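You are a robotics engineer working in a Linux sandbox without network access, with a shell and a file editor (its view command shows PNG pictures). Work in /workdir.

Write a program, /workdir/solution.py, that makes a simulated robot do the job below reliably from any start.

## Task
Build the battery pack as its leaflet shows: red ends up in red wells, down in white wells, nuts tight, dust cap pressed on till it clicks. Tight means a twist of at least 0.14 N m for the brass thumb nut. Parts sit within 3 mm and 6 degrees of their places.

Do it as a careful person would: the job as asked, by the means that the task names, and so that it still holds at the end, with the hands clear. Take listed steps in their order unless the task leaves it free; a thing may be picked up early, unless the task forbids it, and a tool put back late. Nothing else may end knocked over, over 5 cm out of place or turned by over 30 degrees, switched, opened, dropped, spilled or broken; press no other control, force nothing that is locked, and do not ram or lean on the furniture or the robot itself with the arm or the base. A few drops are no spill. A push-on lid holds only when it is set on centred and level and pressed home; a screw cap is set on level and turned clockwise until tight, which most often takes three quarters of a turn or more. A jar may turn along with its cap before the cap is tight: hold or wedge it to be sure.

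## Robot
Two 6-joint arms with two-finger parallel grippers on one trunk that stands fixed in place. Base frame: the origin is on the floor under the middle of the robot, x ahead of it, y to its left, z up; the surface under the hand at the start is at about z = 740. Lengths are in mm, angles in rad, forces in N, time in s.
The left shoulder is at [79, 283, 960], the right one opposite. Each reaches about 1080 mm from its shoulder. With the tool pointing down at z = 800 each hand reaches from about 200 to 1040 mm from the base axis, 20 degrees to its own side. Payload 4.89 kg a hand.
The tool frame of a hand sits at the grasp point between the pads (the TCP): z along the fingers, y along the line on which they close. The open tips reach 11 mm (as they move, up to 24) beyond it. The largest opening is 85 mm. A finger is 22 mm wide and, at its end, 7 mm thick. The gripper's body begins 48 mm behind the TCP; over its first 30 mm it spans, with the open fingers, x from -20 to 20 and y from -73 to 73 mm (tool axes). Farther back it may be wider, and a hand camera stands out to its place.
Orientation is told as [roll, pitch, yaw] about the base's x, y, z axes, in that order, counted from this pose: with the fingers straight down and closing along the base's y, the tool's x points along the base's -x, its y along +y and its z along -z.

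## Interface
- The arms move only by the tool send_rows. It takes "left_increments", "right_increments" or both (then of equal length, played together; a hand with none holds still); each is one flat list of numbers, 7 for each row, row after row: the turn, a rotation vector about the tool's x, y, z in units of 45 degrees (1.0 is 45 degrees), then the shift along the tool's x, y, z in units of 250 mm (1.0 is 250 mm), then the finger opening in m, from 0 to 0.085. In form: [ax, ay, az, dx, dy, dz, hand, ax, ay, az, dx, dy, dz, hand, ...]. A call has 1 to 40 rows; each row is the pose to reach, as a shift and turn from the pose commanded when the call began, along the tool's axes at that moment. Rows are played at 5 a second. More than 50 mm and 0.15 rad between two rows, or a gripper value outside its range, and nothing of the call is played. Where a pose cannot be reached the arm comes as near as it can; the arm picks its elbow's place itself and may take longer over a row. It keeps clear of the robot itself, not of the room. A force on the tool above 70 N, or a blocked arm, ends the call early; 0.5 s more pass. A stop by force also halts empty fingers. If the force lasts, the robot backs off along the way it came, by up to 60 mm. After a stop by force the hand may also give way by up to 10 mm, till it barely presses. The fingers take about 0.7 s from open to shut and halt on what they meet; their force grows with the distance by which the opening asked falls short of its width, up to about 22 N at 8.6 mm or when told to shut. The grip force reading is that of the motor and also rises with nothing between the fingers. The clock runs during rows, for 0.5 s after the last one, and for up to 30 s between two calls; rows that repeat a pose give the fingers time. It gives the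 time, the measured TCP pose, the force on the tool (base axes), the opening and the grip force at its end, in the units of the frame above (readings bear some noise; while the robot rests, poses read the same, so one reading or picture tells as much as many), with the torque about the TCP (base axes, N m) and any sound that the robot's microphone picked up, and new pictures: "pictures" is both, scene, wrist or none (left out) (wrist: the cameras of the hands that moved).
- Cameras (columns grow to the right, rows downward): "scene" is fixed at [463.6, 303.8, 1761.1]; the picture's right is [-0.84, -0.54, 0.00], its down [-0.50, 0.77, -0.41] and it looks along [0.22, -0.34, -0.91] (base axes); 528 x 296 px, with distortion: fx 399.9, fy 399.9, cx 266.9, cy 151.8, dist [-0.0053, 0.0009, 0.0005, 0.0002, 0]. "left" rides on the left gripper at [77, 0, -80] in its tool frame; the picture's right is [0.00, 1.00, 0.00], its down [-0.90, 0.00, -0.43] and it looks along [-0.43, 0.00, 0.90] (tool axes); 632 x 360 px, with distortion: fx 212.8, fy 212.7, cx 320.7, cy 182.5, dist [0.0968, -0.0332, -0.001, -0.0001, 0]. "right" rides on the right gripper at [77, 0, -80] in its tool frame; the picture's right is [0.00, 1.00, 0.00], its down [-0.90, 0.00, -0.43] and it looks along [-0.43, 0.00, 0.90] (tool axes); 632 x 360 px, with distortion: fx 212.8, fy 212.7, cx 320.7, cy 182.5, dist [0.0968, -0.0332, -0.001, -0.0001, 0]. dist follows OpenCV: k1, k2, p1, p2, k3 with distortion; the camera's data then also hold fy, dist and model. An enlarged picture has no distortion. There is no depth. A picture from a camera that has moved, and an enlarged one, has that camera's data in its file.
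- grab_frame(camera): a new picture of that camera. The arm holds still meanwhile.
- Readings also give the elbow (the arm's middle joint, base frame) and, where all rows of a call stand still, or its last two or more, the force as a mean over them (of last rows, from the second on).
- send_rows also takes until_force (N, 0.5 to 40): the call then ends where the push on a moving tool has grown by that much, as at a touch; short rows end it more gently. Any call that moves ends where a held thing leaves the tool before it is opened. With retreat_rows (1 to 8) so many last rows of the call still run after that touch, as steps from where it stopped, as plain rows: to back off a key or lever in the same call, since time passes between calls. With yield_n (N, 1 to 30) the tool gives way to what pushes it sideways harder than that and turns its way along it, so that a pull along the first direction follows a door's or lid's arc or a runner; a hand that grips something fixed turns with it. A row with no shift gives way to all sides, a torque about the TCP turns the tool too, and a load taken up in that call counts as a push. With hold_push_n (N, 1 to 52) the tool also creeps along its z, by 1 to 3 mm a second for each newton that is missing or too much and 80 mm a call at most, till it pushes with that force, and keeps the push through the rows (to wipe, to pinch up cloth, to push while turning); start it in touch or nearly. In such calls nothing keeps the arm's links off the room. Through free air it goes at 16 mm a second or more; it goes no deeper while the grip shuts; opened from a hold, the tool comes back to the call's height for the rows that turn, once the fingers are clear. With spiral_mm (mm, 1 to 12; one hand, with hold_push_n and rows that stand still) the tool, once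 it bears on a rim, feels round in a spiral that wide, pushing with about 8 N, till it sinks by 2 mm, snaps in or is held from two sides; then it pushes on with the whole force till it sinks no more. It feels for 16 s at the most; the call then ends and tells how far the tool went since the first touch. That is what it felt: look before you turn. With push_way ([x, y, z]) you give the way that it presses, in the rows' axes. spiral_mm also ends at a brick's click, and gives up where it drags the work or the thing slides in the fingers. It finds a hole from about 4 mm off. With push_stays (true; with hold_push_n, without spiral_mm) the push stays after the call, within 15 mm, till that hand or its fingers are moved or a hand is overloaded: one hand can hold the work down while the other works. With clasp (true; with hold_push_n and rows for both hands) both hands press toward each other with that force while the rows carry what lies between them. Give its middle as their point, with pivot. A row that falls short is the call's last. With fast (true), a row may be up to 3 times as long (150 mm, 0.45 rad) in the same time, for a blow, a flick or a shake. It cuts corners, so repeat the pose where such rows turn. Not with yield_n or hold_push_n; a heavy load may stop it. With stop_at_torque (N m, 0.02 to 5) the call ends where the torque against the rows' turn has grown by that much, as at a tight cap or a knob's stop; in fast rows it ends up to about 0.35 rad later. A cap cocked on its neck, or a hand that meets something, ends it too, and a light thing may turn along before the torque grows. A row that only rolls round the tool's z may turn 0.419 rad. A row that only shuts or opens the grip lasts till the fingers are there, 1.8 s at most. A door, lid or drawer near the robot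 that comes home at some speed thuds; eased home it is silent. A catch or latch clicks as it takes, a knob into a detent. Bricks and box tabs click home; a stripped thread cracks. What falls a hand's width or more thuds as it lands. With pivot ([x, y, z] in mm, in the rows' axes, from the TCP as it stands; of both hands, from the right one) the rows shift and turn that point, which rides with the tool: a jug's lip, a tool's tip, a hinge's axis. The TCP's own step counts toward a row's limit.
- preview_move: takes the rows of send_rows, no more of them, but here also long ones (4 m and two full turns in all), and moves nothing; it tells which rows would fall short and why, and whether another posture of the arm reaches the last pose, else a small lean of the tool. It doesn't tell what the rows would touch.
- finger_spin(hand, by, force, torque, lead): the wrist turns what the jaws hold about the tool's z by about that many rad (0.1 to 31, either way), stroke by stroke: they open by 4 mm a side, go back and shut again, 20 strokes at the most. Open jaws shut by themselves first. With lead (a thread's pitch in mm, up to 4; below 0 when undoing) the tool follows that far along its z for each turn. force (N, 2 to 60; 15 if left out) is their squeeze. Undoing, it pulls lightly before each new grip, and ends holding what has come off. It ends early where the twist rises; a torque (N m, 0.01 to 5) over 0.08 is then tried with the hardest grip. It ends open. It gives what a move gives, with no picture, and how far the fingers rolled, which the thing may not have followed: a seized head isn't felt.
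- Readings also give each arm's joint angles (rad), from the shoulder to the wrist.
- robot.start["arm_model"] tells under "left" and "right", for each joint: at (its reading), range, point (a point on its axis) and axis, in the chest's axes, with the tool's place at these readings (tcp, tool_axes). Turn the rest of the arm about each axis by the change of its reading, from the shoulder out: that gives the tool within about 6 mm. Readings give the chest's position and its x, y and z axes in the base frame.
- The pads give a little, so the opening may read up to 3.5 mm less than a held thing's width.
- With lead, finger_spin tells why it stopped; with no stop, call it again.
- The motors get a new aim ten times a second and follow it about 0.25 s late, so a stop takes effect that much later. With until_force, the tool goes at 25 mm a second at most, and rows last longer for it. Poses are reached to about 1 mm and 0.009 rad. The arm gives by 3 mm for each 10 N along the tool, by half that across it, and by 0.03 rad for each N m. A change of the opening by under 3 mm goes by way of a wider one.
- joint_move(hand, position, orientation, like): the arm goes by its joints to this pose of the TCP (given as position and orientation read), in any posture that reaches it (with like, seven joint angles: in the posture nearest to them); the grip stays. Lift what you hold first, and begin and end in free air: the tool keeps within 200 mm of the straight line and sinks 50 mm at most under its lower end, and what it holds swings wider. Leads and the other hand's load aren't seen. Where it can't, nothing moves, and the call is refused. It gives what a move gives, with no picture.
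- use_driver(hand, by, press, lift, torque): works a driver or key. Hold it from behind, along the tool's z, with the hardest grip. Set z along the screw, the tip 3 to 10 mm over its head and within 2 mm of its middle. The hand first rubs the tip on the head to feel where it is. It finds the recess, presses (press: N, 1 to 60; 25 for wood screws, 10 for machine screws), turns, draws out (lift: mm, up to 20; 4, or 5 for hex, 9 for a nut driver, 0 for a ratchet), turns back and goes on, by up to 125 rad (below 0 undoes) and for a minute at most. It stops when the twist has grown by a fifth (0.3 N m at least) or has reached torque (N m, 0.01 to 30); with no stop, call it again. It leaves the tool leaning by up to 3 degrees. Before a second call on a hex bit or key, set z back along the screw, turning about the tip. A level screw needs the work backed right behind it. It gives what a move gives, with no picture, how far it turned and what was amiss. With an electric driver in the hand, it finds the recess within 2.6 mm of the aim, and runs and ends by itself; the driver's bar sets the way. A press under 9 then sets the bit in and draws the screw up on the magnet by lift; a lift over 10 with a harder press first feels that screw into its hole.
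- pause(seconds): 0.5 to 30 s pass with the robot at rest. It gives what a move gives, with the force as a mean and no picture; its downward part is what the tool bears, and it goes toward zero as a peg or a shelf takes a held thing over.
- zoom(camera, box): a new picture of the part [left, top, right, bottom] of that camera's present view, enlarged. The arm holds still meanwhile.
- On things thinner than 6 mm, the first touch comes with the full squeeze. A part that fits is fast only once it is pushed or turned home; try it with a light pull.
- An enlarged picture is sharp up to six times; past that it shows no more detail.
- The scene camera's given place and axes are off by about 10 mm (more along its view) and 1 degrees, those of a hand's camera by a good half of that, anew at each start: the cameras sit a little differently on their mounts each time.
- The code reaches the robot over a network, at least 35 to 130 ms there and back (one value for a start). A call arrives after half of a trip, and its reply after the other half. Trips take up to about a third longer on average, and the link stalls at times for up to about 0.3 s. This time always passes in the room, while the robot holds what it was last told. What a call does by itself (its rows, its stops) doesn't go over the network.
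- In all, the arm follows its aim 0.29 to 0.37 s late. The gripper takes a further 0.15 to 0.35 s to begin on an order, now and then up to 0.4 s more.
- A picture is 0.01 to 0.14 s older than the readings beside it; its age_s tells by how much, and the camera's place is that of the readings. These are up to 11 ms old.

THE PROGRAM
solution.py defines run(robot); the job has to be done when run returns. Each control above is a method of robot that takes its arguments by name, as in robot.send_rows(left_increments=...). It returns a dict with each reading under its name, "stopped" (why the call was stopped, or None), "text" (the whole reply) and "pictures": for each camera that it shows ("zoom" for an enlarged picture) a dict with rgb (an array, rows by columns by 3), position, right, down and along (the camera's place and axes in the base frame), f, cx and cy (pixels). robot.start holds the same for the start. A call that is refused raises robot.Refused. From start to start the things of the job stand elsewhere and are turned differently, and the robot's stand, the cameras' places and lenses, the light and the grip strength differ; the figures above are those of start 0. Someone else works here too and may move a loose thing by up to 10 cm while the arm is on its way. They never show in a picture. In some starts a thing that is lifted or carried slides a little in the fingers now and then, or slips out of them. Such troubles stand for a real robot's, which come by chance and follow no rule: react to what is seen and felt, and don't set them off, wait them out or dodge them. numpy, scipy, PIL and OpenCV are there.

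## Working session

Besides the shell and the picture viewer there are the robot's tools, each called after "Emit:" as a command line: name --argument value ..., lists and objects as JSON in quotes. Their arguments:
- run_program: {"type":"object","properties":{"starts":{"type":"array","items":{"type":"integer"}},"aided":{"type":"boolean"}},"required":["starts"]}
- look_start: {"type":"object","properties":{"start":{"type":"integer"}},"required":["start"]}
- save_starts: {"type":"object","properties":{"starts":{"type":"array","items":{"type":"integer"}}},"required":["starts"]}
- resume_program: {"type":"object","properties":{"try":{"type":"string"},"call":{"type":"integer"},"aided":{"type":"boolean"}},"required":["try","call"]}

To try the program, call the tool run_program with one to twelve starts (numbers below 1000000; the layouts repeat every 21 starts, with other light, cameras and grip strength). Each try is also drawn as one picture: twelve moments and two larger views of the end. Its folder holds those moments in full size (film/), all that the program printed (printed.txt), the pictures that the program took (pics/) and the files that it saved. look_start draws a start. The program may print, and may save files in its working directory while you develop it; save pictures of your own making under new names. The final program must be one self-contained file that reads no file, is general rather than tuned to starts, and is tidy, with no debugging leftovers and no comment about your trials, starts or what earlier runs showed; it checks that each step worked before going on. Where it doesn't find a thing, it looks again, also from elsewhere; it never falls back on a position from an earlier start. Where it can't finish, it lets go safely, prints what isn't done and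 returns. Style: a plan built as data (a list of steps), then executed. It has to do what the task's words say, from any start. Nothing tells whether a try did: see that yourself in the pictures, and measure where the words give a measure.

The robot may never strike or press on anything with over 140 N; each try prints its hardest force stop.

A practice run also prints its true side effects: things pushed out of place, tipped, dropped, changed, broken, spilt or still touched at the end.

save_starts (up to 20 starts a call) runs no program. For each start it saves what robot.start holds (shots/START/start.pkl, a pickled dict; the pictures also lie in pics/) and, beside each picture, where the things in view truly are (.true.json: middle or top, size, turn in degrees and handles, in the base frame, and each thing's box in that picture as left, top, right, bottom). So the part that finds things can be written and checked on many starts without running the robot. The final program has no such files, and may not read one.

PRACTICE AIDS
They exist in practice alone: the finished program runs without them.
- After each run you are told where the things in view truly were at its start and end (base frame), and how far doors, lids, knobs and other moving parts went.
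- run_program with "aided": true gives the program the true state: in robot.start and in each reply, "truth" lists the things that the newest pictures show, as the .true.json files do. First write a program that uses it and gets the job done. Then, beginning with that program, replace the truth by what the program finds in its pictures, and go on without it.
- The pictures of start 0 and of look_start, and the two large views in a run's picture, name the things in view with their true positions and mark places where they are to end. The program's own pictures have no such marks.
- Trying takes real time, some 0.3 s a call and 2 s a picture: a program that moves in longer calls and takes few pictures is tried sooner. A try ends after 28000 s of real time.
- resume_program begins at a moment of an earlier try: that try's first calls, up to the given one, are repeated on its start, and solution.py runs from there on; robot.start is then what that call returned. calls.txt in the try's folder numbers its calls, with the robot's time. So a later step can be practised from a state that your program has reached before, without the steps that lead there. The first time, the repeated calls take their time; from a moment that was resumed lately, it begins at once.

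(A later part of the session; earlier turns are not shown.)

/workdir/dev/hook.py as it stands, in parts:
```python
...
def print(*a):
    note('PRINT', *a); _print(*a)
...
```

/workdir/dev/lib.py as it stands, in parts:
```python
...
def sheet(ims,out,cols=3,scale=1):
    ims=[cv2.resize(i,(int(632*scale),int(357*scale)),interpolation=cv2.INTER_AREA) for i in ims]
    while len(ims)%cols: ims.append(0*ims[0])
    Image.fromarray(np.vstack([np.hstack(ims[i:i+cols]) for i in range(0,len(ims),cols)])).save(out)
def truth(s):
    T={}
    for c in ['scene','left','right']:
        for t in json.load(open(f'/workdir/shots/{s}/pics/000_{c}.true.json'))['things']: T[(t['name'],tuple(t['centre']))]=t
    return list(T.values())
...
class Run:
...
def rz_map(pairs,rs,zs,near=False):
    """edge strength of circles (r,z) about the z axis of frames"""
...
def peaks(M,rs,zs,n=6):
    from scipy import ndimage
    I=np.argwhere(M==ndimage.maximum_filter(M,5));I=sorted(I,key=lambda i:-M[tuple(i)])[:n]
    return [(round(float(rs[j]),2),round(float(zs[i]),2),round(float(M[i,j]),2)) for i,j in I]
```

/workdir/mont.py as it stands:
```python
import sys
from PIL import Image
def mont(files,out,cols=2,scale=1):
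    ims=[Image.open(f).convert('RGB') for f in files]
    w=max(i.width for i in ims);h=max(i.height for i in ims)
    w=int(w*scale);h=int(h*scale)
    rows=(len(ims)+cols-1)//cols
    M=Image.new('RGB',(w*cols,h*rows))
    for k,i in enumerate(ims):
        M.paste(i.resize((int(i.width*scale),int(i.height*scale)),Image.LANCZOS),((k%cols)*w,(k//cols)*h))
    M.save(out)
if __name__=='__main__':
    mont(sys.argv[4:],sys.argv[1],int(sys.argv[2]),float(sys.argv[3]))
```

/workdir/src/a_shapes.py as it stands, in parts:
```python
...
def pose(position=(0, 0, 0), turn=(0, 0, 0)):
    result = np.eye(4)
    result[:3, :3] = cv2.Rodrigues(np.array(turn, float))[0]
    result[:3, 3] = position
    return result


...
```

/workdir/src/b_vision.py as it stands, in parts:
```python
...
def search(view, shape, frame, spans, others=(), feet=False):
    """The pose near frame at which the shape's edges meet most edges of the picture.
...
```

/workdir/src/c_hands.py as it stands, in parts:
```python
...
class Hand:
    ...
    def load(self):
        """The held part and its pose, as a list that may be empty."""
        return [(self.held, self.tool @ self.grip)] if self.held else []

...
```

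```bash
cd /workdir && cat runs/007_start0/log.txt | cut -c1-220; echo; tail -30 runs/008_start0/log.txt | cut -c1-260; echo; tail -20 runs/008_start4/log.txt | cut -c1-260; ls start0 start0/pics shots shots/0 shots/0/pics v | head -120
```

```text
  72.9 c46 calib [-0.85 -0.87 -9.8 ] [ -0.85 -14.05  -2.53] [591.91 -43.08] 89.19
 107.7 c60 calib [  0.68   5.7  -11.51] [7.64 4.51 3.84] [592.49 -43.25] 89.17
 107.7 c60 survey [('cell gr', 716, -152), ('contact', 742, -332), ('lid', 590, -226), ('monitor', 862, 270), ('cell', 920, 244), ('cell', 802, -12), ('cell', 704, 76), ('cell', 698, -34), ('cell', 700, 254), ('cell', 64
 125.0 c65 #1 v18 case sup 0.88/852 at [592.02 -43.03 740.  ] d [0.21 0.48 0.  ] [0.   0.   0.03]
 125.0 c65 wells [0. 1. 1. 1. 0. 0.]
 125.0 c65 == cell 1
 125.0 c65 grasp left cell at [700. 254.] cost 0.0 yaw -0.00 lean 0 w 21
 136.3 c70 #2 v19 part 0.23 sup 0.90/268 at [699.36 253.77 745.  ] d [-0.64 -0.23  5.  ] [ 0.   -0.    0.95]
 139.9 c73 #3 v20 near sup 0.92/536 at [699.74 253.71 743.86] d [ 0.39 -0.06 -1.14] [ 0. -0.  0.]
 145.1 c76 gap 21.0
 155.0 c81 #4 v21 grip sup 0.94/234 at [574.74 -42.93 860.8 ] d [0.14 0.05 0.64] [ 0.03 -0.54 -0.  ]
 155.0 c82 #5 v22 case sup 0.80/747 at [592.36 -43.54 740.  ] d [-0.51 -0.35  0.  ] [ 0.    0.   -0.05]
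 158.9 c85 #6 v23 grip sup 0.83/234 at [575.37 -42.99 764.37] d [-0.12 -0.05  0.73] [-0.14 -0.57 -0.  ]
 163.9 c87 peck [0. 0.] from [-1.01  0.53 14.95] to [-0.51  0.13 -0.65] True [ 1.3  0.4 -0.7] [-0.03  0.05 -0.01]
 171.5 c93 #7 v24 seated sup 0.70/226 at [574.56 -43.95 738.44] d [ 0.67  0.2  -7.56] [-0.68  1.41 -0.33]
 171.5 c93 == cell 2
 171.5 c93 grasp left cell at [704.  76.] cost 0.0 yaw -0.26 lean 0 w 21
 177.9 c96 #8 v25 part 0.41 sup 0.86/293 at [705.45  76.58 740.  ] d [ 1.45  0.58 -0.  ] [0.   0.   2.95]
 182.0 c99 #9 v26 near sup 0.81/586 at [705.71  76.49 739.77] d [ 0.25 -0.09 -0.23] [0. 0. 0.]
 187.2 c102 gap 20.7
 196.6 c107 #10 v27 grip sup 0.92/260 at [576.26 -19.61 860.67] d [ 0.92  1.23 -0.48] [ 1.08 -0.41 -0.  ]
 196.6 c108 #11 v28 case sup 0.70/590 at [592.65 -43.51 740.  ] d [ 0.03 -0.29  0.  ] [-0.   -0.    0.02]
 200.5 c111 #12 v29 grip sup 0.85/262 at [575.42 -17.74 764.69] d [-0.17 -0.11  0.39] [-0.14 -0.16 -0.  ]
 205.6 c113 peck [0. 0.] from [-0.05 -0.36 16.26] to [-0.16  0.24 -1.34] True [-1.3  0.   0.8] [-0.03  0.    0.  ]
 214.1 c119 #13 v30 seated sup 0.94/263 at [575.77 -18.02 745.49] d [-0.25  0.76 -0.51] [ 0.03 -0.41  0.02]
 214.1 c119 == cell 3
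 214.1 c119 grasp left cell at [920. 244.] cost 0.0 yaw -0.00 lean 0 w 21
 220.9 c122 #14 v31 part 0.43 sup 0.91/293 at [921.29 243.96 740.  ] d [ 1.29 -0.04 -0.  ] [0.   0.   0.29]
 225.0 c125 #15 v32 near sup 0.88/586 at [921.53 243.97 739.47] d [ 0.23  0.01 -0.53] [-0.  0. -0.]
 230.3 c128 gap 21.1
 240.2 c133 #16 v33 grip sup 0.93/263 at [575.09 -69.97 860.16] d [ 1.53 -0.14 -0.64] [ 0.1  -0.77 -0.  ]
 240.2 c134 #17 v34 case sup 0.79/712 at [592.6  -43.16 740.  ] d [0.35 0.05 0.  ] [-0.   -0.    0.01]
 244.2 c137 #18 v35 grip sup 0.74/261 at [575.22 -66.24 764.44] d [-1.62  0.06  0.92] [ 0.01  0.72 -0.  ]
 247.5 c139 peck [0. 0.] from [ 0.07  0.33 15.73] to [-0.01 -0.17 12.13] True [-0.3  0.1 -1.2] [0.02 0.05 0.01]
 250.2 c141 peck [0. 0.] from [ 0.07 -0.09 14.13] to [ 0.77  0.04 12.33] True [-1.1 -0.1 -0.7] [-0.01  0.    0.  ]
 253.1 c143 peck [0.6 0. ] from [-0.04  0.81 14.13] to [-0.02 -0.27 12.13] True [-0.8  0.3 -0.2] [ 0.01  0.07 -0.01]
 255.9 c145 peck [ 0.3 -0.5] from [ 0.86  0.92 15.13] to [ 0.39  0.13 12.63] True [-0.8 -0.3  0.7] [0.01 0.01 0.01]
 258.8 c147 peck [-0.3 -0.5] from [ 0.16  0.91 15.13] to [ 0.57  0.34 12.73] True [-1.5 -0.9 -0.9] [-0.05  0.08  0.  ]
 261.4 c149 peck [-0.6  0. ] from [ 0.42  1.33 14.74] to [ 0.43  0.25 12.24] True [-0.7 -0.6  0.1] [0.   0.09 0.02]
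 266.1 c151 peck [-0.3  0.5] from [ 0.14 -0.37 15.54] to [-0.26 -0.58 -1.16] True [-0.2 -0.6 -0.3] [-0.05  0.02 -0.01]
 274.9 c157 #19 v36 seated sup 0.92/260 at [574.44 -66.88 743.65] d [-1.03  0.17 -2.35] [ 0.17  0.65 -0.29]
 274.9 c157 == cell 4
 274.9 c157 grasp left cell at [698. -34.] cost 0.1 yaw -0.52 lean 0 w 21
 280.6 c160 #20 v37 part 0.33 sup 0.88/293 at [697.64 -32.98 745.  ] d [-0.36  1.02  5.  ] [-0.    0.    0.52]
 284.8 c163 #21 v38 gone sup 0.30/293 at [696.78 -32.39 745.  ] d [-0.86  0.59 -0.  ] [-0.    0.    3.62]
 284.8 c163 grasp left cell at [697.64 -32.98] cost 0.1 yaw -0.52 lean 0 w 21
 289.2 c166 #22 v39 part 0.34 sup 0.85/293 at [699.07 -34.   740.  ] d [ 1.43 -1.02 -5.  ] [-0.    0.   -1.04]
 292.8 c169 #23 v40 near sup 0.82/586 at [699.58 -34.19 738.79] d [ 0.51 -0.19 -1.21] [-0.  0.  0.]
 298.1 c172 gap 21.0
 306.8 c177 #24 v41 grip sup 0.86/262 at [610.89 -44.08 860.8 ] d [0.5  0.17 0.28] [ 0.07 -0.48 -0.  ]
 306.8 c178 #25 v42 case sup 0.81/533 at [592.73 -43.4  740.  ] d [-0.24 -0.13  0.  ] [-0.    0.    0.06]
 310.9 c181 #26 v43 grip sup 0.88/263 at [610.79 -43.96 763.54] d [ 0.08  0.35 -0.09] [ 0.29  0.01 -0.  ]
 316.0 c183 peck [0. 0.] from [ 0.45 -0.23 16.18] to [ 0.44  0.17 -1.92] True [-0.7 -0.2  0.5] [-0.02  0.04 -0.01]
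 323.9 c189 #27 v44 seated sup 0.90/259 at [611.31 -43.24 742.92] d [-0.41  0.58 -3.08] [ 0.08  0.75 -0.23]
 323.9 c189 == cell 5
 323.9 c189 grasp left cell at [648. 202.] cost 0.1 yaw -0.26 lean 0 w 21
 330.1 c192 #28 v45 part 0.19 sup 0.94/268 at [647.62 201.37 745.  ] d [-0.38 -0.63  5.  ] [ 0.   -0.    0.53]
 334.3 c195 #29 v46 near sup 0.91/536 at [648.03 201.41 743.97] d [ 0.42  0.04 -1.03] [ 0. -0.  0.]
 339.7 c198 gap 21.2
 349.0 c203 #30 v47 grip sup 0.92/235 at [611.78 -19.17 861.27] d [0.62 0.09 0.13] [-0.05 -0.48 -0.  ]
 349.0 c204 #31 v48 case sup 0.72/378 at [592.76 -43.39 740.  ] d [ 0.02 -0.03  0.  ] [0.   0.   0.23]
 353.0 c207 #32 v49 grip sup 0.88/235 at [612.46 -18.32 764.27] d [-0.15  0.19  0.29] [ 0.17 -0.03 -0.  ]
 358.2 c209 peck [0. 0.] from [-0.08  0.96 16.09] to [ 0.52 -0.04 -1.51] True [0.3 0.5 0.7] [ 0.   -0.01  0.02]
 365.4 c214 #33 v50 seated sup 0.79/218 at [612.25 -21.26 734.98] d [  2.69   1.29 -11.02] [ 0.12  0.53 -0.03]
 365.4 c214 == cell 6
 365.4 c214 grasp right cell at [802. -12.] cost 0.1 yaw 0.26 lean 0 w 21
 378.6 c219 #34 v51 part 0.47 sup 0.94/293 at [803.09 -10.6  740.  ] d [1.09 1.4  0.  ] [-0.    0.    0.48]
 383.0 c222 #35 v52 near sup 0.84/586 at [803.49 -10.63 739.33] d [ 0.4  -0.03 -0.67] [-0.  0. -0.]
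 388.2 c225 gap 20.7
 398.1 c230 #36 v53 grip sup 0.88/263 at [ 573.97  -57.25 1049.42] d [1.02 0.02 0.35] [-0.11 -1.06  0.  ]
 406.8 c234 #37 v54 grip sup 0.88/262 at [ 522.29   29.87 1048.49] d [-0.11 -0.06  0.1 ] [-0.03  0.08  0.  ]
 412.5 c237 gap 20.8 [-0.3  0.5 -0.6]
 422.4 c242 #38 v55 grip sup 0.96/239 at [ 558.71  -30.01 1047.8 ] d [ 1.99  0.46 -1.4 ] [ 0.21 -1.7   0.  ]
 431.5 c245 #39 v56 grip sup 0.97/238 at [610.81 -68.81 860.52] d [0.46 0.01 0.09] [ 0.02 -0.31 -0.  ]
 431.5 c246 #40 v57 case sup 0.79/494 at [592.9  -43.25 740.  ] d [ 0.14 -0.14 -0.  ] [-0.   -0.   -0.33]
 435.5 c249 #41 v58 grip sup 0.82/240 at [611.2  -67.84 763.6 ] d [-0.43  0.28 -0.03] [0.23 0.34 0.  ]
 440.8 c251 peck [0. 0.] from [-0.05  0.44 15.95] to [ 0.06 -0.16 -1.85] True [-0.6  0.5  0.2] [-0.01  0.03  0.03]
 448.4 c257 #42 v59 seated sup 0.88/230 at [610.8  -67.68 741.11] d [-0.84  0.27 -4.89] [0.03 1.22 0.62]
 448.4 c257 == monitor board
 448.4 c257 grasp left monitor board at [862. 270.] cost 1.5 yaw -1.54 lean 0 w 7
 454.3 c260 #43 v60 part 0.03 sup 0.67/161 at [857.4  272.55 745.  ] d [2.69 4.53 5.  ] [ 0.   -0.    3.32]
 454.3 c261 grasp left monitor board at [858. 244.] cost 1.1 yaw 1.00 lean 0 w 7
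 463.4 c264 #44 v62 part 0.31 sup 0.91/159 at [857.5  269.19 745.  ] d [20.92 14.03  5.  ] [ 0.    0.   37.31]
 463.4 c264 grasp left monitor board at [857.5  269.19] cost 1.5 yaw -1.49 lean 0 w 7
 471.9 c267 #45 v63 part 0.06 sup 0.63/161 at [857.34 273.13 745.  ] d [ 3.94 -0.16  0.  ] [ 0.   -0.    0.77]
 471.9 c268 grasp left monitor board at [874. 294.] cost 1.6 yaw -1.54 lean 0 w 7
 475.5 c271 #46 v65 part 0.02 sup 0.40/161 at [856.62 284.71 745.  ] d [-8.78 17.65  5.  ] [-0.    0.    1.91]
 522.9 c303 survey [('cell gr', 716, -152), ('contact', 742, -332), ('lid', 590, -226), ('monitor', 858, 244), ('dust ca', 680, 34), ('thumb n', 614, -324), ('thumb n', 854, -118), ('sleeve', 798, 96), ('sleeve', 760, 30
 522.9 c303 grasp left monitor board at [858. 244.] cost 1.3 yaw 1.20 lean 0 w 7
 536.0 c308 #47 v77 part 0.41 sup 0.91/152 at [858.06 271.1  740.  ] d [25.28  9.76  0.  ] [-0.    0.   26.59]
 536.0 c308 grasp left monitor board at [858.06 271.1 ] cost 1.5 yaw -1.48 lean 0 w 7
 545.0 c311 #48 v78 part 0.06 sup 0.86/161 at [857.71 269.08 745.  ] d [-1.98  0.54  5.  ] [-0.    0.   -0.35]
 545.0 c312 grasp left monitor board at [860. 298.] cost 1.6 yaw -1.54 lean 0 w 7
 548.5 c315 #49 v80 part 0.02 sup 0.49/161 at [856.84 287.89 740.  ] d [-10.01   3.45  -0.  ] [ 0.   -0.    0.13]
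 597.4 c348 survey [('cell gr', 716, -152), ('contact', 742, -332), ('lid', 590, -226), ('monitor', 858, 242), ('dust ca', 680, 34), ('thumb n', 614, -322), ('thumb n', 852, -116), ('sleeve', 798, 96), ('sleeve', 760, 30
 597.4 c348 grasp left monitor board at [858. 242.] cost 1.3 yaw 1.20 lean 0 w 7
 610.5 c353 #50 v92 part 0.38 sup 0.76/149 at [857.7  266.84 745.  ] d [23.04  9.28  5.  ] [ 0.  -0.  26.9]
 610.5 c353 grasp left monitor board at [857.7  266.84] cost 1.4 yaw -1.47 lean 0 w 7
 618.1 c355 #51 v93 part 0.07 sup 0.84/161 at [858.01 269.25 745.  ] d [ 2.37 -0.54 -0.  ] [-0.    0.   -0.65]
 618.1 c356 PRINT monitor board: no monitor board could be taken up
 665.4 c387 survey [('cell gr', 716, -152), ('contact', 742, -332), ('lid', 590, -226), ('monitor', 858, 244), ('dust ca', 680, 34), ('thumb n', 614, -324), ('thumb n', 852, -116), ('sleeve', 798, 96), ('sleeve', 760, 30
 665.4 c387 grasp left monitor board at [858. 244.] cost 1.1 yaw 1.00 lean 0 w 7
 678.3 c392 #52 v105 part 0.31 sup 0.92/159 at [857.54 269.03 745.  ] d [20.81 13.91  5.  ] [ 0.    0.   37.34]
 678.3 c392 grasp left monitor board at [857.54 269.03] cost 1.5 yaw -1.49 lean 0 w 7
 687.0 c395 #53 v106 part 0.06 sup 0.63/161 at [857.18 273.77 745.  ] d [ 4.76 -0.03  0.  ] [ 0.   -0.    0.71]
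 734.5 c427 survey [('cell gr', 718, -152), ('contact', 742, -332), ('lid', 590, -226), ('monitor', 858, 244), ('dust ca', 680, 34), ('thumb n', 614, -324), ('thumb n', 852, -116), ('sleeve', 798, 96), ('sleeve', 760, 30
 734.5 c427 grasp left monitor board at [858. 244.] cost 1.1 yaw 1.00 lean 0 w 7
 747.6 c432 #54 v118 part 0.32 sup 0.92/159 at [857.7  268.99 745.  ] d [20.87 13.75  5.  ] [-0.    0.   37.33]
 747.6 c432 grasp left monitor board at [857.7  268.99] cost 1.5 yaw -1.49 lean 0 w 7
 756.3 c435 #55 v119 part 0.07 sup 0.62/161 at [857.35 273.49 745.  ] d [ 4.52 -0.01  0.  ] [ 0.   -0.    0.66]
 756.3 c436 PRINT monitor board: no monitor board could be taken up
 805.0 c468 survey [('cell gr', 718, -152), ('contact', 742, -332), ('lid', 590, -226), ('monitor', 866, 244), ('dust ca', 680, 34), ('thumb n', 614, -324), ('thumb n', 852, -116), ('sleeve', 798, 96), ('sleeve', 760, 30
 805.0 c468 grasp left monitor board at [866. 244.] cost 1.3 yaw -1.34 lean 0 w 7
 818.1 c473 #56 v131 part 0.47 sup 0.72/113 at [857.61 268.52 740.  ] d [25.78  2.6   0.  ] [-0.    0.   -8.68]
 818.1 c473 grasp left monitor board at [857.61 268.52] cost 1.5 yaw -1.49 lean 0 w 7
 821.5 c476 #57 v132 part 0.08 sup 0.63/161 at [857.34 273.39 745.  ] d [ 4.88 -0.1   5.  ] [ 0.   -0.    0.79]
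 867.5 c507 survey [('cell gr', 718, -152), ('contact', 742, -332), ('lid', 590, -226), ('monitor', 858, 244), ('dust ca', 680, 34), ('thumb n', 614, -324), ('thumb n', 854, -118), ('sleeve', 798, 96), ('sleeve', 760, 30
 867.5 c507 grasp left monitor board at [858. 244.] cost 1.1 yaw 1.00 lean 0 w 7
 881.0 c512 #58 v144 part 0.32 sup 0.90/159 at [857.54 269.08 745.  ] d [20.85 13.94  5.  ] [-0.    0.   37.34]
 881.0 c512 grasp left monitor board at [857.54 269.08] cost 1.5 yaw -1.49 lean 0 w 7
 888.4 c514 #59 v145 part 0.06 sup 0.63/161 at [857.36 272.96 745.  ] d [ 3.88 -0.14  0.  ] [ 0.   -0.    0.63]
 888.4 c515 PRINT monitor board: no monitor board could be taken up
 888.4 c515 real 794 cpu 46

  70.9 c44 calib [ -1.27  -0.57 -10.14] [  0.26 -12.79  -6.  ] [591.91 -43.2 ] 89.42
 107.1 c58 calib [  0.96   6.22 -11.26] [9.23 3.63 3.01] [592.59 -43.21] 89.2
 107.1 c58 survey [('cell gr', 716, -152), ('contact', 742, -332), ('lid', 590, -226), ('monitor', 858, 268), ('cell', 802, -10), ('cell', 918, 244), ('cell', 704, 76), ('cell', 698, -34), ('cell', 698, 254), ('cell', 646, 202), ('dust ca', 680, 34), ('thumb n
 124.4 c63 #1 v18 case sup 0.87/853 at [591.87 -43.5  740.  ] d [-0.3   0.71  0.  ] [0.   0.   0.24]
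 124.4 c63 wells [0. 1. 1. 1. 0. 0.]
 124.4 c63 == cell 1
 124.4 c63 grasp left cell at [698. 254.] cost 0.0 yaw -0.00 lean 0 w 21
 135.8 c68 #2 v19 part 0.34 [0.62, 0.9, 0.68, 0.89] sup 0.90/258 at [699.75 253.79 745.  ] d [ 1.75 -0.21  5.  ] [ 0.    0.   -3.25]
 139.6 c71 #3 v20 near sup 0.85/516 at [699.33 253.85 746.21] d [-0.42  0.07  1.21] [-0. -0.  0.]
 144.9 c74 gap 20.8
 147.0 c75 STOP stopped in row 5 (left hand): the held thing left the tool; the commanded pose is now the measured one
 147.0 c75 PRINT cell 1: the left hand was stopped: stopped in row 5 (left hand): the held thing left the tool; the commanded pose is now the measured one
 155.2 c79 #4 v21 grip sup 0.45/116 at [574.29 -46.12 865.74] d [3.33 0.15 4.31] [ 0.03 -0.39  0.  ]
 155.2 c79 PRINT cell 1: the cell is not clear in the fingers
 155.2 c79 real 142 cpu 15

 266.2 c162 == cell 5
 266.2 c162 grasp left cell at [568. 352.] cost 0.4 yaw 0.26 lean 0 w 21
 271.4 c165 #22 v39 part 0.27 [0.58, 0.95, 0.05, 0.95] sup 0.95/258 at [568.86 352.55 745.  ] d [0.86 0.55 5.  ] [-0.   -0.    0.82]
 275.6 c168 #23 v40 near sup 0.94/516 at [568.8  352.6  744.98] d [-0.06  0.05 -0.02] [-0. -0. -0.]
 280.6 c171 gap 20.7
 288.9 c176 #24 v41 grip sup 0.96/247 at [692.77  46.19 861.44] d [-0.17 -0.54  0.27] [-0.17 -0.03  0.  ]
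 288.9 c177 #25 v42 case sup 0.77/381 at [718.42  30.32 740.  ] d [-0.08 -0.02 -0.  ] [0.   0.   0.01]
 297.6 c181 peck [0. 0.] from [ 0.6  -0.37 17.65] to [-0.5  -0.02  0.35] True [-0.4  0.3  0.8] [0.05 0.02 0.  ]
 305.9 c187 #26 v43 seated sup 0.96/232 at [692.1   47.6  746.02] d [-1.01 -0.25  1.02] [-0.06  0.18 -0.02]
 305.9 c187 == cell 6
 305.9 c187 grasp left cell at [728. 224.] cost 0.1 yaw -0.00 lean 0 w 21
 309.9 c190 #27 v44 part 0.44 [0.75, 0.69, 0.75, 0.7] sup 0.75/315 at [728.71 225.23 740.  ] d [0.71 1.23 0.  ] [-0.   -0.   -2.09]
 313.6 c193 #28 v45 near sup 0.76/562 at [728.52 225.26 740.47] d [-0.19  0.03  0.47] [-0.  0. -0.]
 318.5 c196 gap 21.2
 324.8 c199 STOP stopped in row 11 (left hand): the held thing left the tool; the commanded pose is now the measured one
 324.8 c199 SOUND heard thud
 324.8 c199 PRINT cell 6: the left hand was stopped: stopped in row 11 (left hand): the held thing left the tool; the commanded pose is now the measured one
 329.3 c202 #29 v46 grip sup 0.43/119 at [ 507.1    56.03 1050.12] d [-0.52 -0.56 -0.07] [-0.53 12.23  0.  ]
 329.3 c202 PRINT cell 6: the cell is not clear in the fingers
 329.3 c202 real 304 cpu 26
shots:
0
1
2
3
4
5
6
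7
8
9

shots/0:
pics
start.pkl

shots/0/pics:
000_left.json
000_left.png
000_left.true.json
000_right.json
000_right.png
000_right.true.json
000_scene.json
000_scene.png
000_scene.true.json

start0:
pics

start0/pics:
000_left.json
000_left.png
000_right.json
000_right.png
000_scene.json
000_scene.png

v:
a.png
b.png
c.png
e1
l0.png
l1.png
l2.png
p1.png
p2.png
p3.png
p4.png
p5.png
```

View /workdir/start0/pics/000_scene.png

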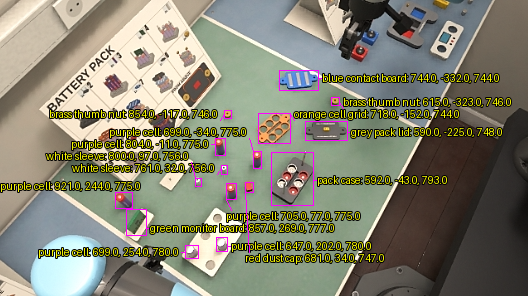

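```bash
cd /workdir && tail -12 runs/008_start0/calls.txt | cut -c1-250; tail -9 runs/008_start4/calls.txt | cut -c1-250; ls runs/008_start4 runs/008_start4/film; cat shots/0/pics/000_scene.true.json | python3 -c "
import json,sys
d=json.load(sys.stdin)
for t in d['things']: print({k:v for k,v in t.items() if k not in ('box',)})
print([k for k in d if k!='things'])" | cut -c1-400
```

```text
68 135.9 s zoom
69 138.0 s send_rows
70 139.6 s send_rows
71 139.7 s zoom
72 141.3 s send_rows
73 143.3 s send_rows
74 144.9 s send_rows
75 147.0 s send_rows
76 149.1 s send_rows
77 153.8 s send_rows
78 155.2 s send_rows
79 155.3 s zoom
194 315.1 s send_rows
195 317.0 s send_rows
196 318.5 s send_rows
197 320.2 s send_rows
198 322.1 s send_rows
199 324.8 s send_rows
200 328.1 s send_rows
201 329.3 s send_rows
202 329.4 s zoom
runs/008_start4:
calls.txt
film
film.png
log.txt
o001.jpg
o002.jpg
o003.jpg
o004.jpg
o005.jpg
o006.jpg
o007.jpg
o008.jpg
o009.jpg
o010.jpg
o011.jpg
o012.jpg
o013.jpg
o014.jpg
o015.jpg
o016.jpg
o017.jpg
o018.jpg
o019.jpg
o020.jpg
o021.jpg
o022.jpg
o023.jpg
o024.jpg
o025.jpg
o026.jpg
o027.jpg
o028.jpg
o029.jpg
pics
printed.txt
solution.py
state_cell_1.pkl
state_cell_2.pkl
state_cell_3.pkl
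state_cell_4.pkl
state_cell_5.pkl
state_cell_6.pkl
views.pkl

runs/008_start4/film:
00_0s.png
01_19s.png
02_45s.png
03_63s.png
04_86s.png
05_104s.png
06_138s.png
07_165s.png
08_197s.png
09_237s.png
10_294s.png
11_329s.png
{'name': 'pack case', 'centre': [592.0, -43.0, 793.0], 'size': [118.0, 66.0, 107.0], 'yaw': -91.0, 'tilt': 0, 'foot_top_z': [740.0, 847.0]}
{'name': 'purple cell', 'centre': [705.0, 77.0, 775.0], 'size': [21.0, 21.0, 70.0], 'yaw': 111.0, 'tilt': 0, 'foot_top_z': [740.0, 810.0]}
{'name': 'purple cell', 'centre': [647.0, 202.0, 780.0], 'size': [21.0, 21.0, 70.0], 'yaw': -40.0, 'tilt': 180, 'foot_top_z': [745.0, 815.0]}
{'name': 'purple cell', 'centre': [921.0, 244.0, 775.0], 'size': [21.0, 21.0, 70.0], 'yaw': -111.0, 'tilt': 0, 'foot_top_z': [740.0, 810.0]}
{'name': 'purple cell', 'centre': [699.0, 254.0, 780.0], 'size': [21.0, 21.0, 70.0], 'yaw': 60.0, 'tilt': 180, 'foot_top_z': [745.0, 815.0]}
{'name': 'purple cell', 'centre': [804.0, -11.0, 775.0], 'size': [21.0, 21.0, 70.0], 'yaw': 31.0, 'tilt': 0, 'foot_top_z': [740.0, 810.0]}
{'name': 'purple cell', 'centre': [699.0, -34.0, 775.0], 'size': [21.0, 21.0, 70.0], 'yaw': 39.0, 'tilt': 0, 'foot_top_z': [740.0, 810.0]}
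{'name': 'green monitor board', 'centre': [857.0, 269.0, 777.0], 'size': [52.0, 7.0, 64.0], 'yaw': -85.0, 'tilt': 0, 'foot_top_z': [745.0, 809.0]}
{'name': 'white sleeve', 'centre': [761.0, 32.0, 756.0], 'size': [13.0, 13.0, 32.0], 'yaw': 12.0, 'tilt': 0, 'foot_top_z': [740.0, 772.0]}
{'name': 'white sleeve', 'centre': [800.0, 97.0, 756.0], 'size': [13.0, 13.0, 32.0], 'yaw': -84.0, 'tilt': 0, 'foot_top_z': [740.0, 772.0]}
{'name': 'orange cell grid', 'centre': [718.0, -152.0, 744.0], 'size': [116.0, 65.0, 8.0], 'yaw': -103.0, 'tilt': 0, 'foot_top_z': [740.0, 748.0]}
{'name': 'blue contact board', 'centre': [744.0, -332.0, 744.0], 'size': [116.0, 58.0, 8.0], 'yaw': 40.0, 'tilt': 0, 'foot_top_z': [740.0, 748.0]}
{'name': 'grey pack lid', 'centre': [590.0, -225.0, 748.0], 'size': [116.0, 58.0, 17.0], 'yaw': 33.0, 'tilt': 0, 'foot_top_z': [740.0, 757.0]}
{'name': 'brass thumb nut', 'centre': [854.0, -117.0, 746.0], 'size': [22.0, 22.0, 12.0], 'yaw': 68.0, 'tilt': 0, 'foot_top_z': [740.0, 752.0]}
{'name': 'brass thumb nut', 'centre': [615.0, -323.0, 746.0], 'size': [22.0, 22.0, 12.0], 'yaw': 56.0, 'tilt': 0, 'foot_top_z': [740.0, 752.0]}
{'name': 'red dust cap', 'centre': [681.0, 34.0, 747.0], 'size': [23.0, 16.0, 14.0], 'yaw': 137.0, 'tilt': 0, 'foot_top_z': [740.0, 754.0]}
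['time_s']
```

```bash
cd /workdir && ls v/e1 pics | head -60; ls -la v/
```

```text
pics:

v/e1:
00.png
01.png
02.png
03.png
04.png
05.png
06.png
07.png
08.png
09.png
10.png
11.png
12.png
13.png
14.png
15.png
16.png
17.png
18.png
19.png
20.png
21.png
22.png
23.png
24.png
25.png
26.png
27.png
28.png
29.png
30.png
31.png
32.png
33.png
34.png
total 9312
drwxr-xr-x 3 agent agent    4096 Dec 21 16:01 .
drwxr-xr-x 9 agent agent    4096 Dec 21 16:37 ..
-rw-r--r-- 1 agent agent 1132435 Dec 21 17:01 a.png
-rw-r--r-- 1 agent agent 2530131 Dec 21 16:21 b.png
-rw-r--r-- 1 agent agent 2683510 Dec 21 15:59 c.png
drwxr-xr-x 2 agent agent    4096 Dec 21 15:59 e1
-rw-r--r-- 1 agent agent  251349 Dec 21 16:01 l0.png
-rw-r--r-- 1 agent agent  244755 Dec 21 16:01 l1.png
-rw-r--r-- 1 agent agent  243852 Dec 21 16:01 l2.png
-rw-r--r-- 1 agent agent  505158 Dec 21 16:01 p1.png
-rw-r--r-- 1 agent agent  467522 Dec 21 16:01 p2.png
-rw-r--r-- 1 agent agent  473504 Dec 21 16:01 p3.png
-rw-r--r-- 1 agent agent  426218 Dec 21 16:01 p4.png
-rw-r--r-- 1 agent agent  537738 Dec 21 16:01 p5.png
```

View /workdir/v/l0.png

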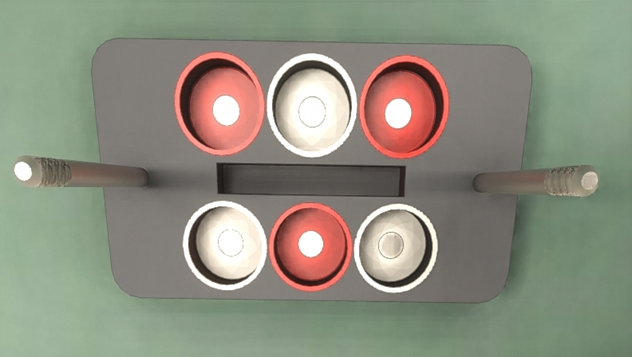

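View /workdir/v/l1.png

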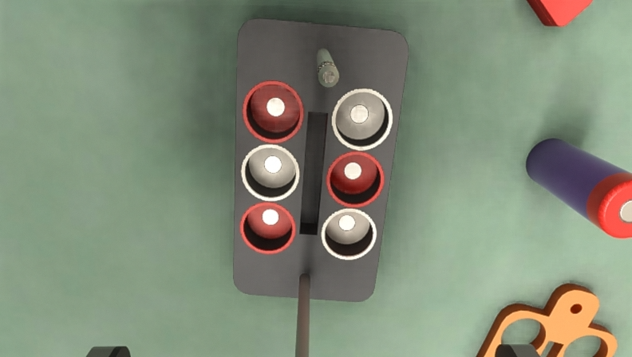

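View /workdir/v/l2.png

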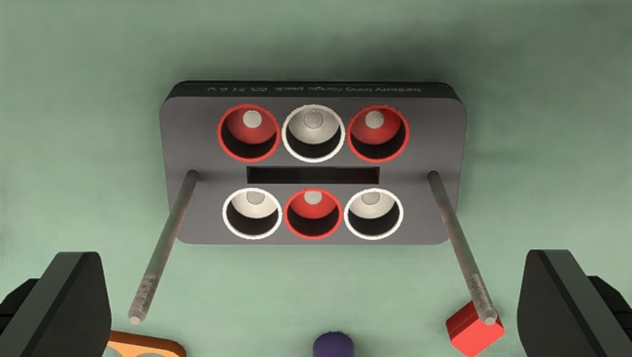

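```bash
cd /workdir && python3 mont.py v/a.png 7 0.36 v/e1/*.png; ls runs/001_start0/pics runs/003_start0/pics runs/004_start0/pics runs/005_start0/pics | grep -c png
```

```text
83
```

View /workdir/v/a.png

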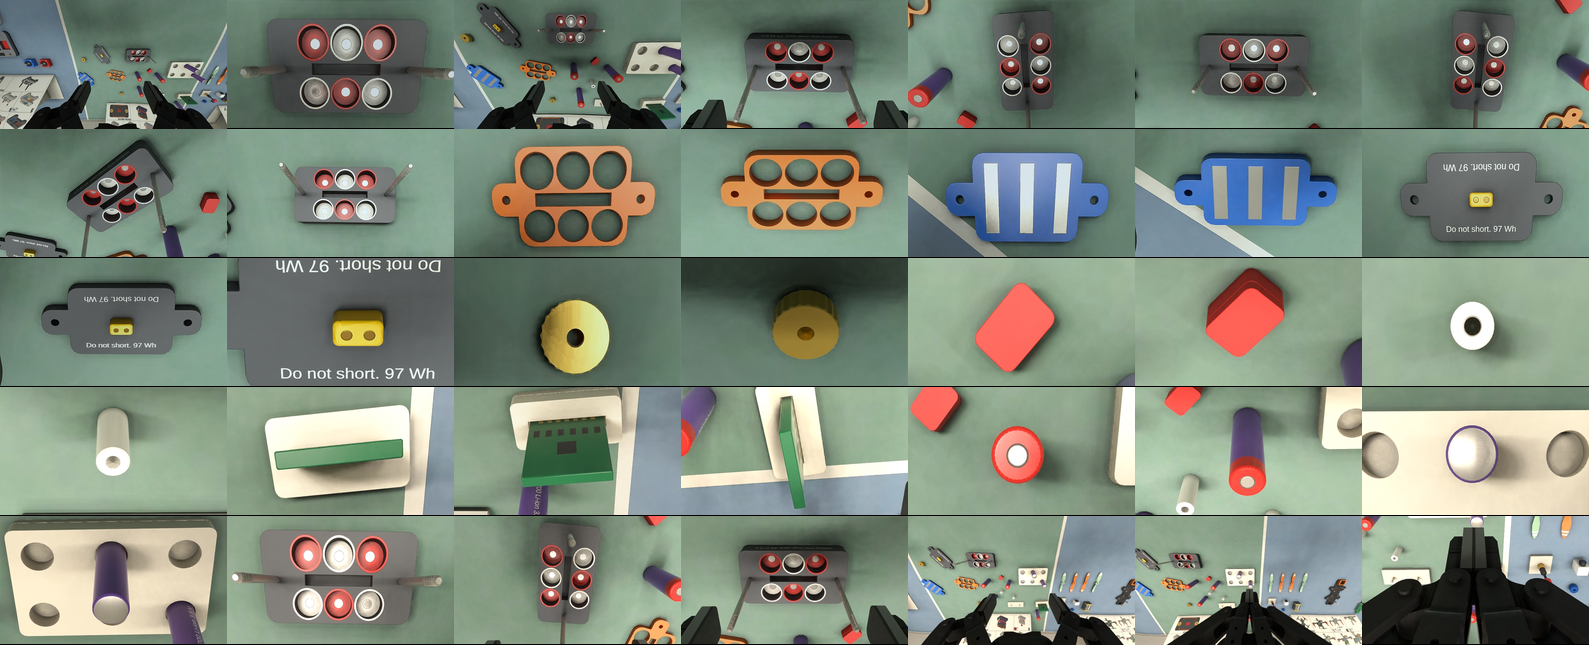

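```bash
cd /workdir && python3 mont.py v/a.png 6 0.4 runs/001_start0/pics/*.png runs/003_start0/pics/*.png; ls runs/001_start0/pics/*.png runs/003_start0/pics/*.png | cat -n | head -40
```

```text
     1	runs/001_start0/pics/000_left.png
     2	runs/001_start0/pics/000_right.png
     3	runs/001_start0/pics/000_scene.png
     4	runs/001_start0/pics/001_zoom.png
     5	runs/001_start0/pics/002_zoom.png
     6	runs/001_start0/pics/003_zoom.png
     7	runs/001_start0/pics/004_zoom.png
     8	runs/001_start0/pics/005_zoom.png
     9	runs/001_start0/pics/006_zoom.png
    10	runs/001_start0/pics/007_zoom.png
    11	runs/001_start0/pics/008_zoom.png
    12	runs/001_start0/pics/009_zoom.png
    13	runs/003_start0/pics/000_left.png
    14	runs/003_start0/pics/000_right.png
    15	runs/003_start0/pics/000_scene.png
    16	runs/003_start0/pics/002_right.png
    17	runs/003_start0/pics/004_zoom.png
    18	runs/003_start0/pics/005_right.png
    19	runs/003_start0/pics/008_zoom.png
    20	runs/003_start0/pics/010_zoom.png
    21	runs/003_start0/pics/013_zoom.png
    22	runs/003_start0/pics/015_zoom.png
    23	runs/003_start0/pics/018_zoom.png
    24	runs/003_start0/pics/020_zoom.png
    25	runs/003_start0/pics/022_zoom.png
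    26	runs/003_start0/pics/025_zoom.png
    27	runs/003_start0/pics/027_zoom.png
    28	runs/003_start0/pics/030_zoom.png
    29	runs/003_start0/pics/032_zoom.png
    30	runs/003_start0/pics/034_zoom.png
    31	runs/003_start0/pics/037_zoom.png
    32	runs/003_start0/pics/039_zoom.png
    33	runs/003_start0/pics/041_zoom.png
    34	runs/003_start0/pics/045_zoom.png
    35	runs/003_start0/pics/047_zoom.png
    36	runs/003_start0/pics/050_zoom.png
    37	runs/003_start0/pics/052_zoom.png
    38	runs/003_start0/pics/054_zoom.png
    39	runs/003_start0/pics/057_zoom.png
    40	runs/003_start0/pics/059_zoom.png
```

View /workdir/v/p1.png

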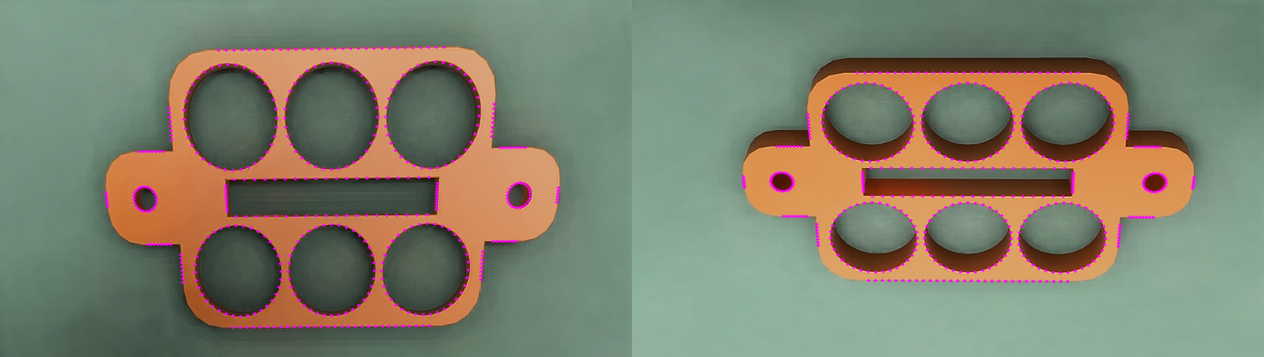

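```bash
cd /workdir && python3 mont.py v/a.png 3 1.0 runs/001_start0/pics/00[1-9]_zoom.png
```

```text
(no output)
```

View /workdir/v/a.png

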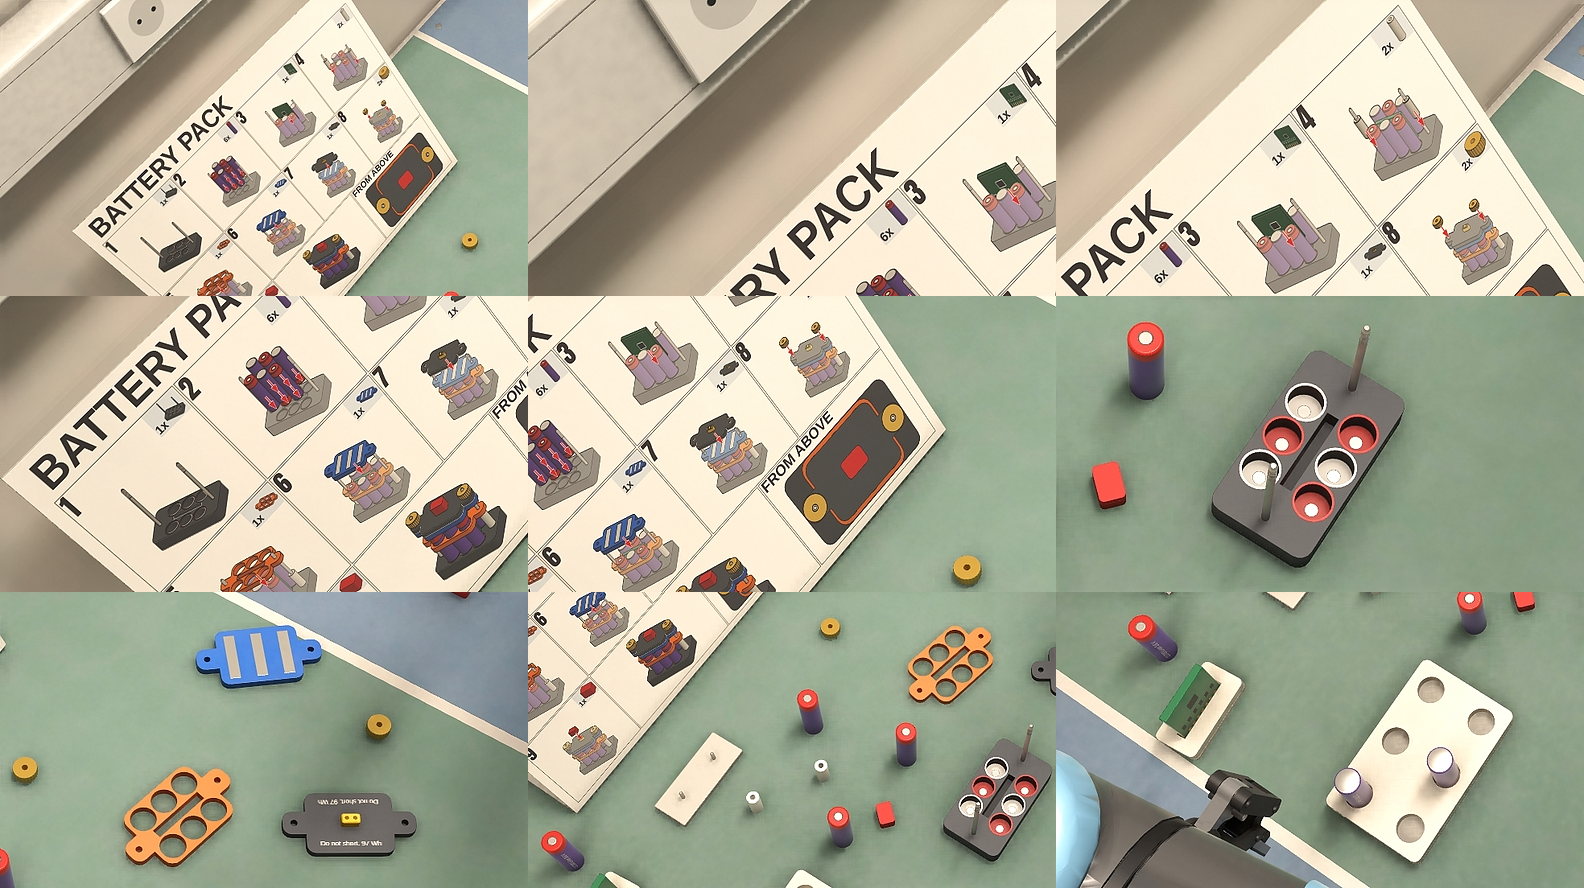

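```bash
cd /workdir/dev && cat > t5.py <<'EOF'
from lib import *
import re
for s in range(10): print(s,[t['foot_top_z'][0] for t in truth(s) if 'sleeve' in t['name'] or 'nut' in t['name'] or 'cap' in t['name'] or 'monitor' in t['name']])
pairs={'up':[], 'down':[]}
for name in ['007_start0','008_start4']:
    R=Run(name)
    for l in open(R.dir+'/log.txt'):
        m=re.search(r'v(\d+) near sup \S+ at \[(.*?)\]',l)
        if m:
            i=int(m[1]);p=np.array(m[2].split(),float)
            kind='up' if p[2]<742.5 else 'down'
            p[2]=740 if kind=='up' else 745
            pairs[kind]+=[(R[i],pose(p)),(R[i-1],pose(p))]
rs=np.arange(2,12,0.05);zs=np.arange(66,73,0.05)
ims=[]
for k,P in pairs.items():
    M=rz_map(P,rs,zs);print(k,len(P),peaks(M,rs,zs))
    ims+= [P[0][0].rgb,P[1][0].rgb,P[2][0].rgb]
sheet(ims,'../v/a.png')
EOF
python3 t5.py
```

```text
0 [745.0, 740.0, 740.0, 740.0, 740.0, 740.0]
1 [745.0, 740.0, 740.0, 740.0, 740.0, 740.0]
2 [745.0, 740.0, 740.0, 740.0, 740.0, 740.0]
3 [745.0, 740.0, 740.0, 740.0, 740.0, 740.0]
4 [745.0, 740.0, 740.0, 740.0, 740.0, 740.0]
5 [745.0, 740.0, 740.0, 740.0, 740.0, 740.0]
6 [745.0, 740.0, 740.0, 740.0, 740.0, 740.0]
7 [745.0, 740.0, 740.0, 740.0, 740.0, 740.0]
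8 [745.0, 740.0, 740.0, 740.0, 740.0, 740.0]
9 [745.0, 740.0, 740.0, 740.0, 740.0, 740.0]
up 16 [(3.85, 70.6, 0.98), (10.45, 69.3, 0.87), (7.05, 66.0, 0.33), (7.75, 66.0, 0.32), (6.5, 70.3, 0.16), (7.05, 71.3, 0.16)]
down 8 [(9.6, 70.1, 0.92), (10.55, 68.7, 0.86), (5.8, 66.0, 0.27), (3.55, 66.0, 0.26), (2.7, 66.0, 0.26), (7.1, 68.25, 0.25)]
```

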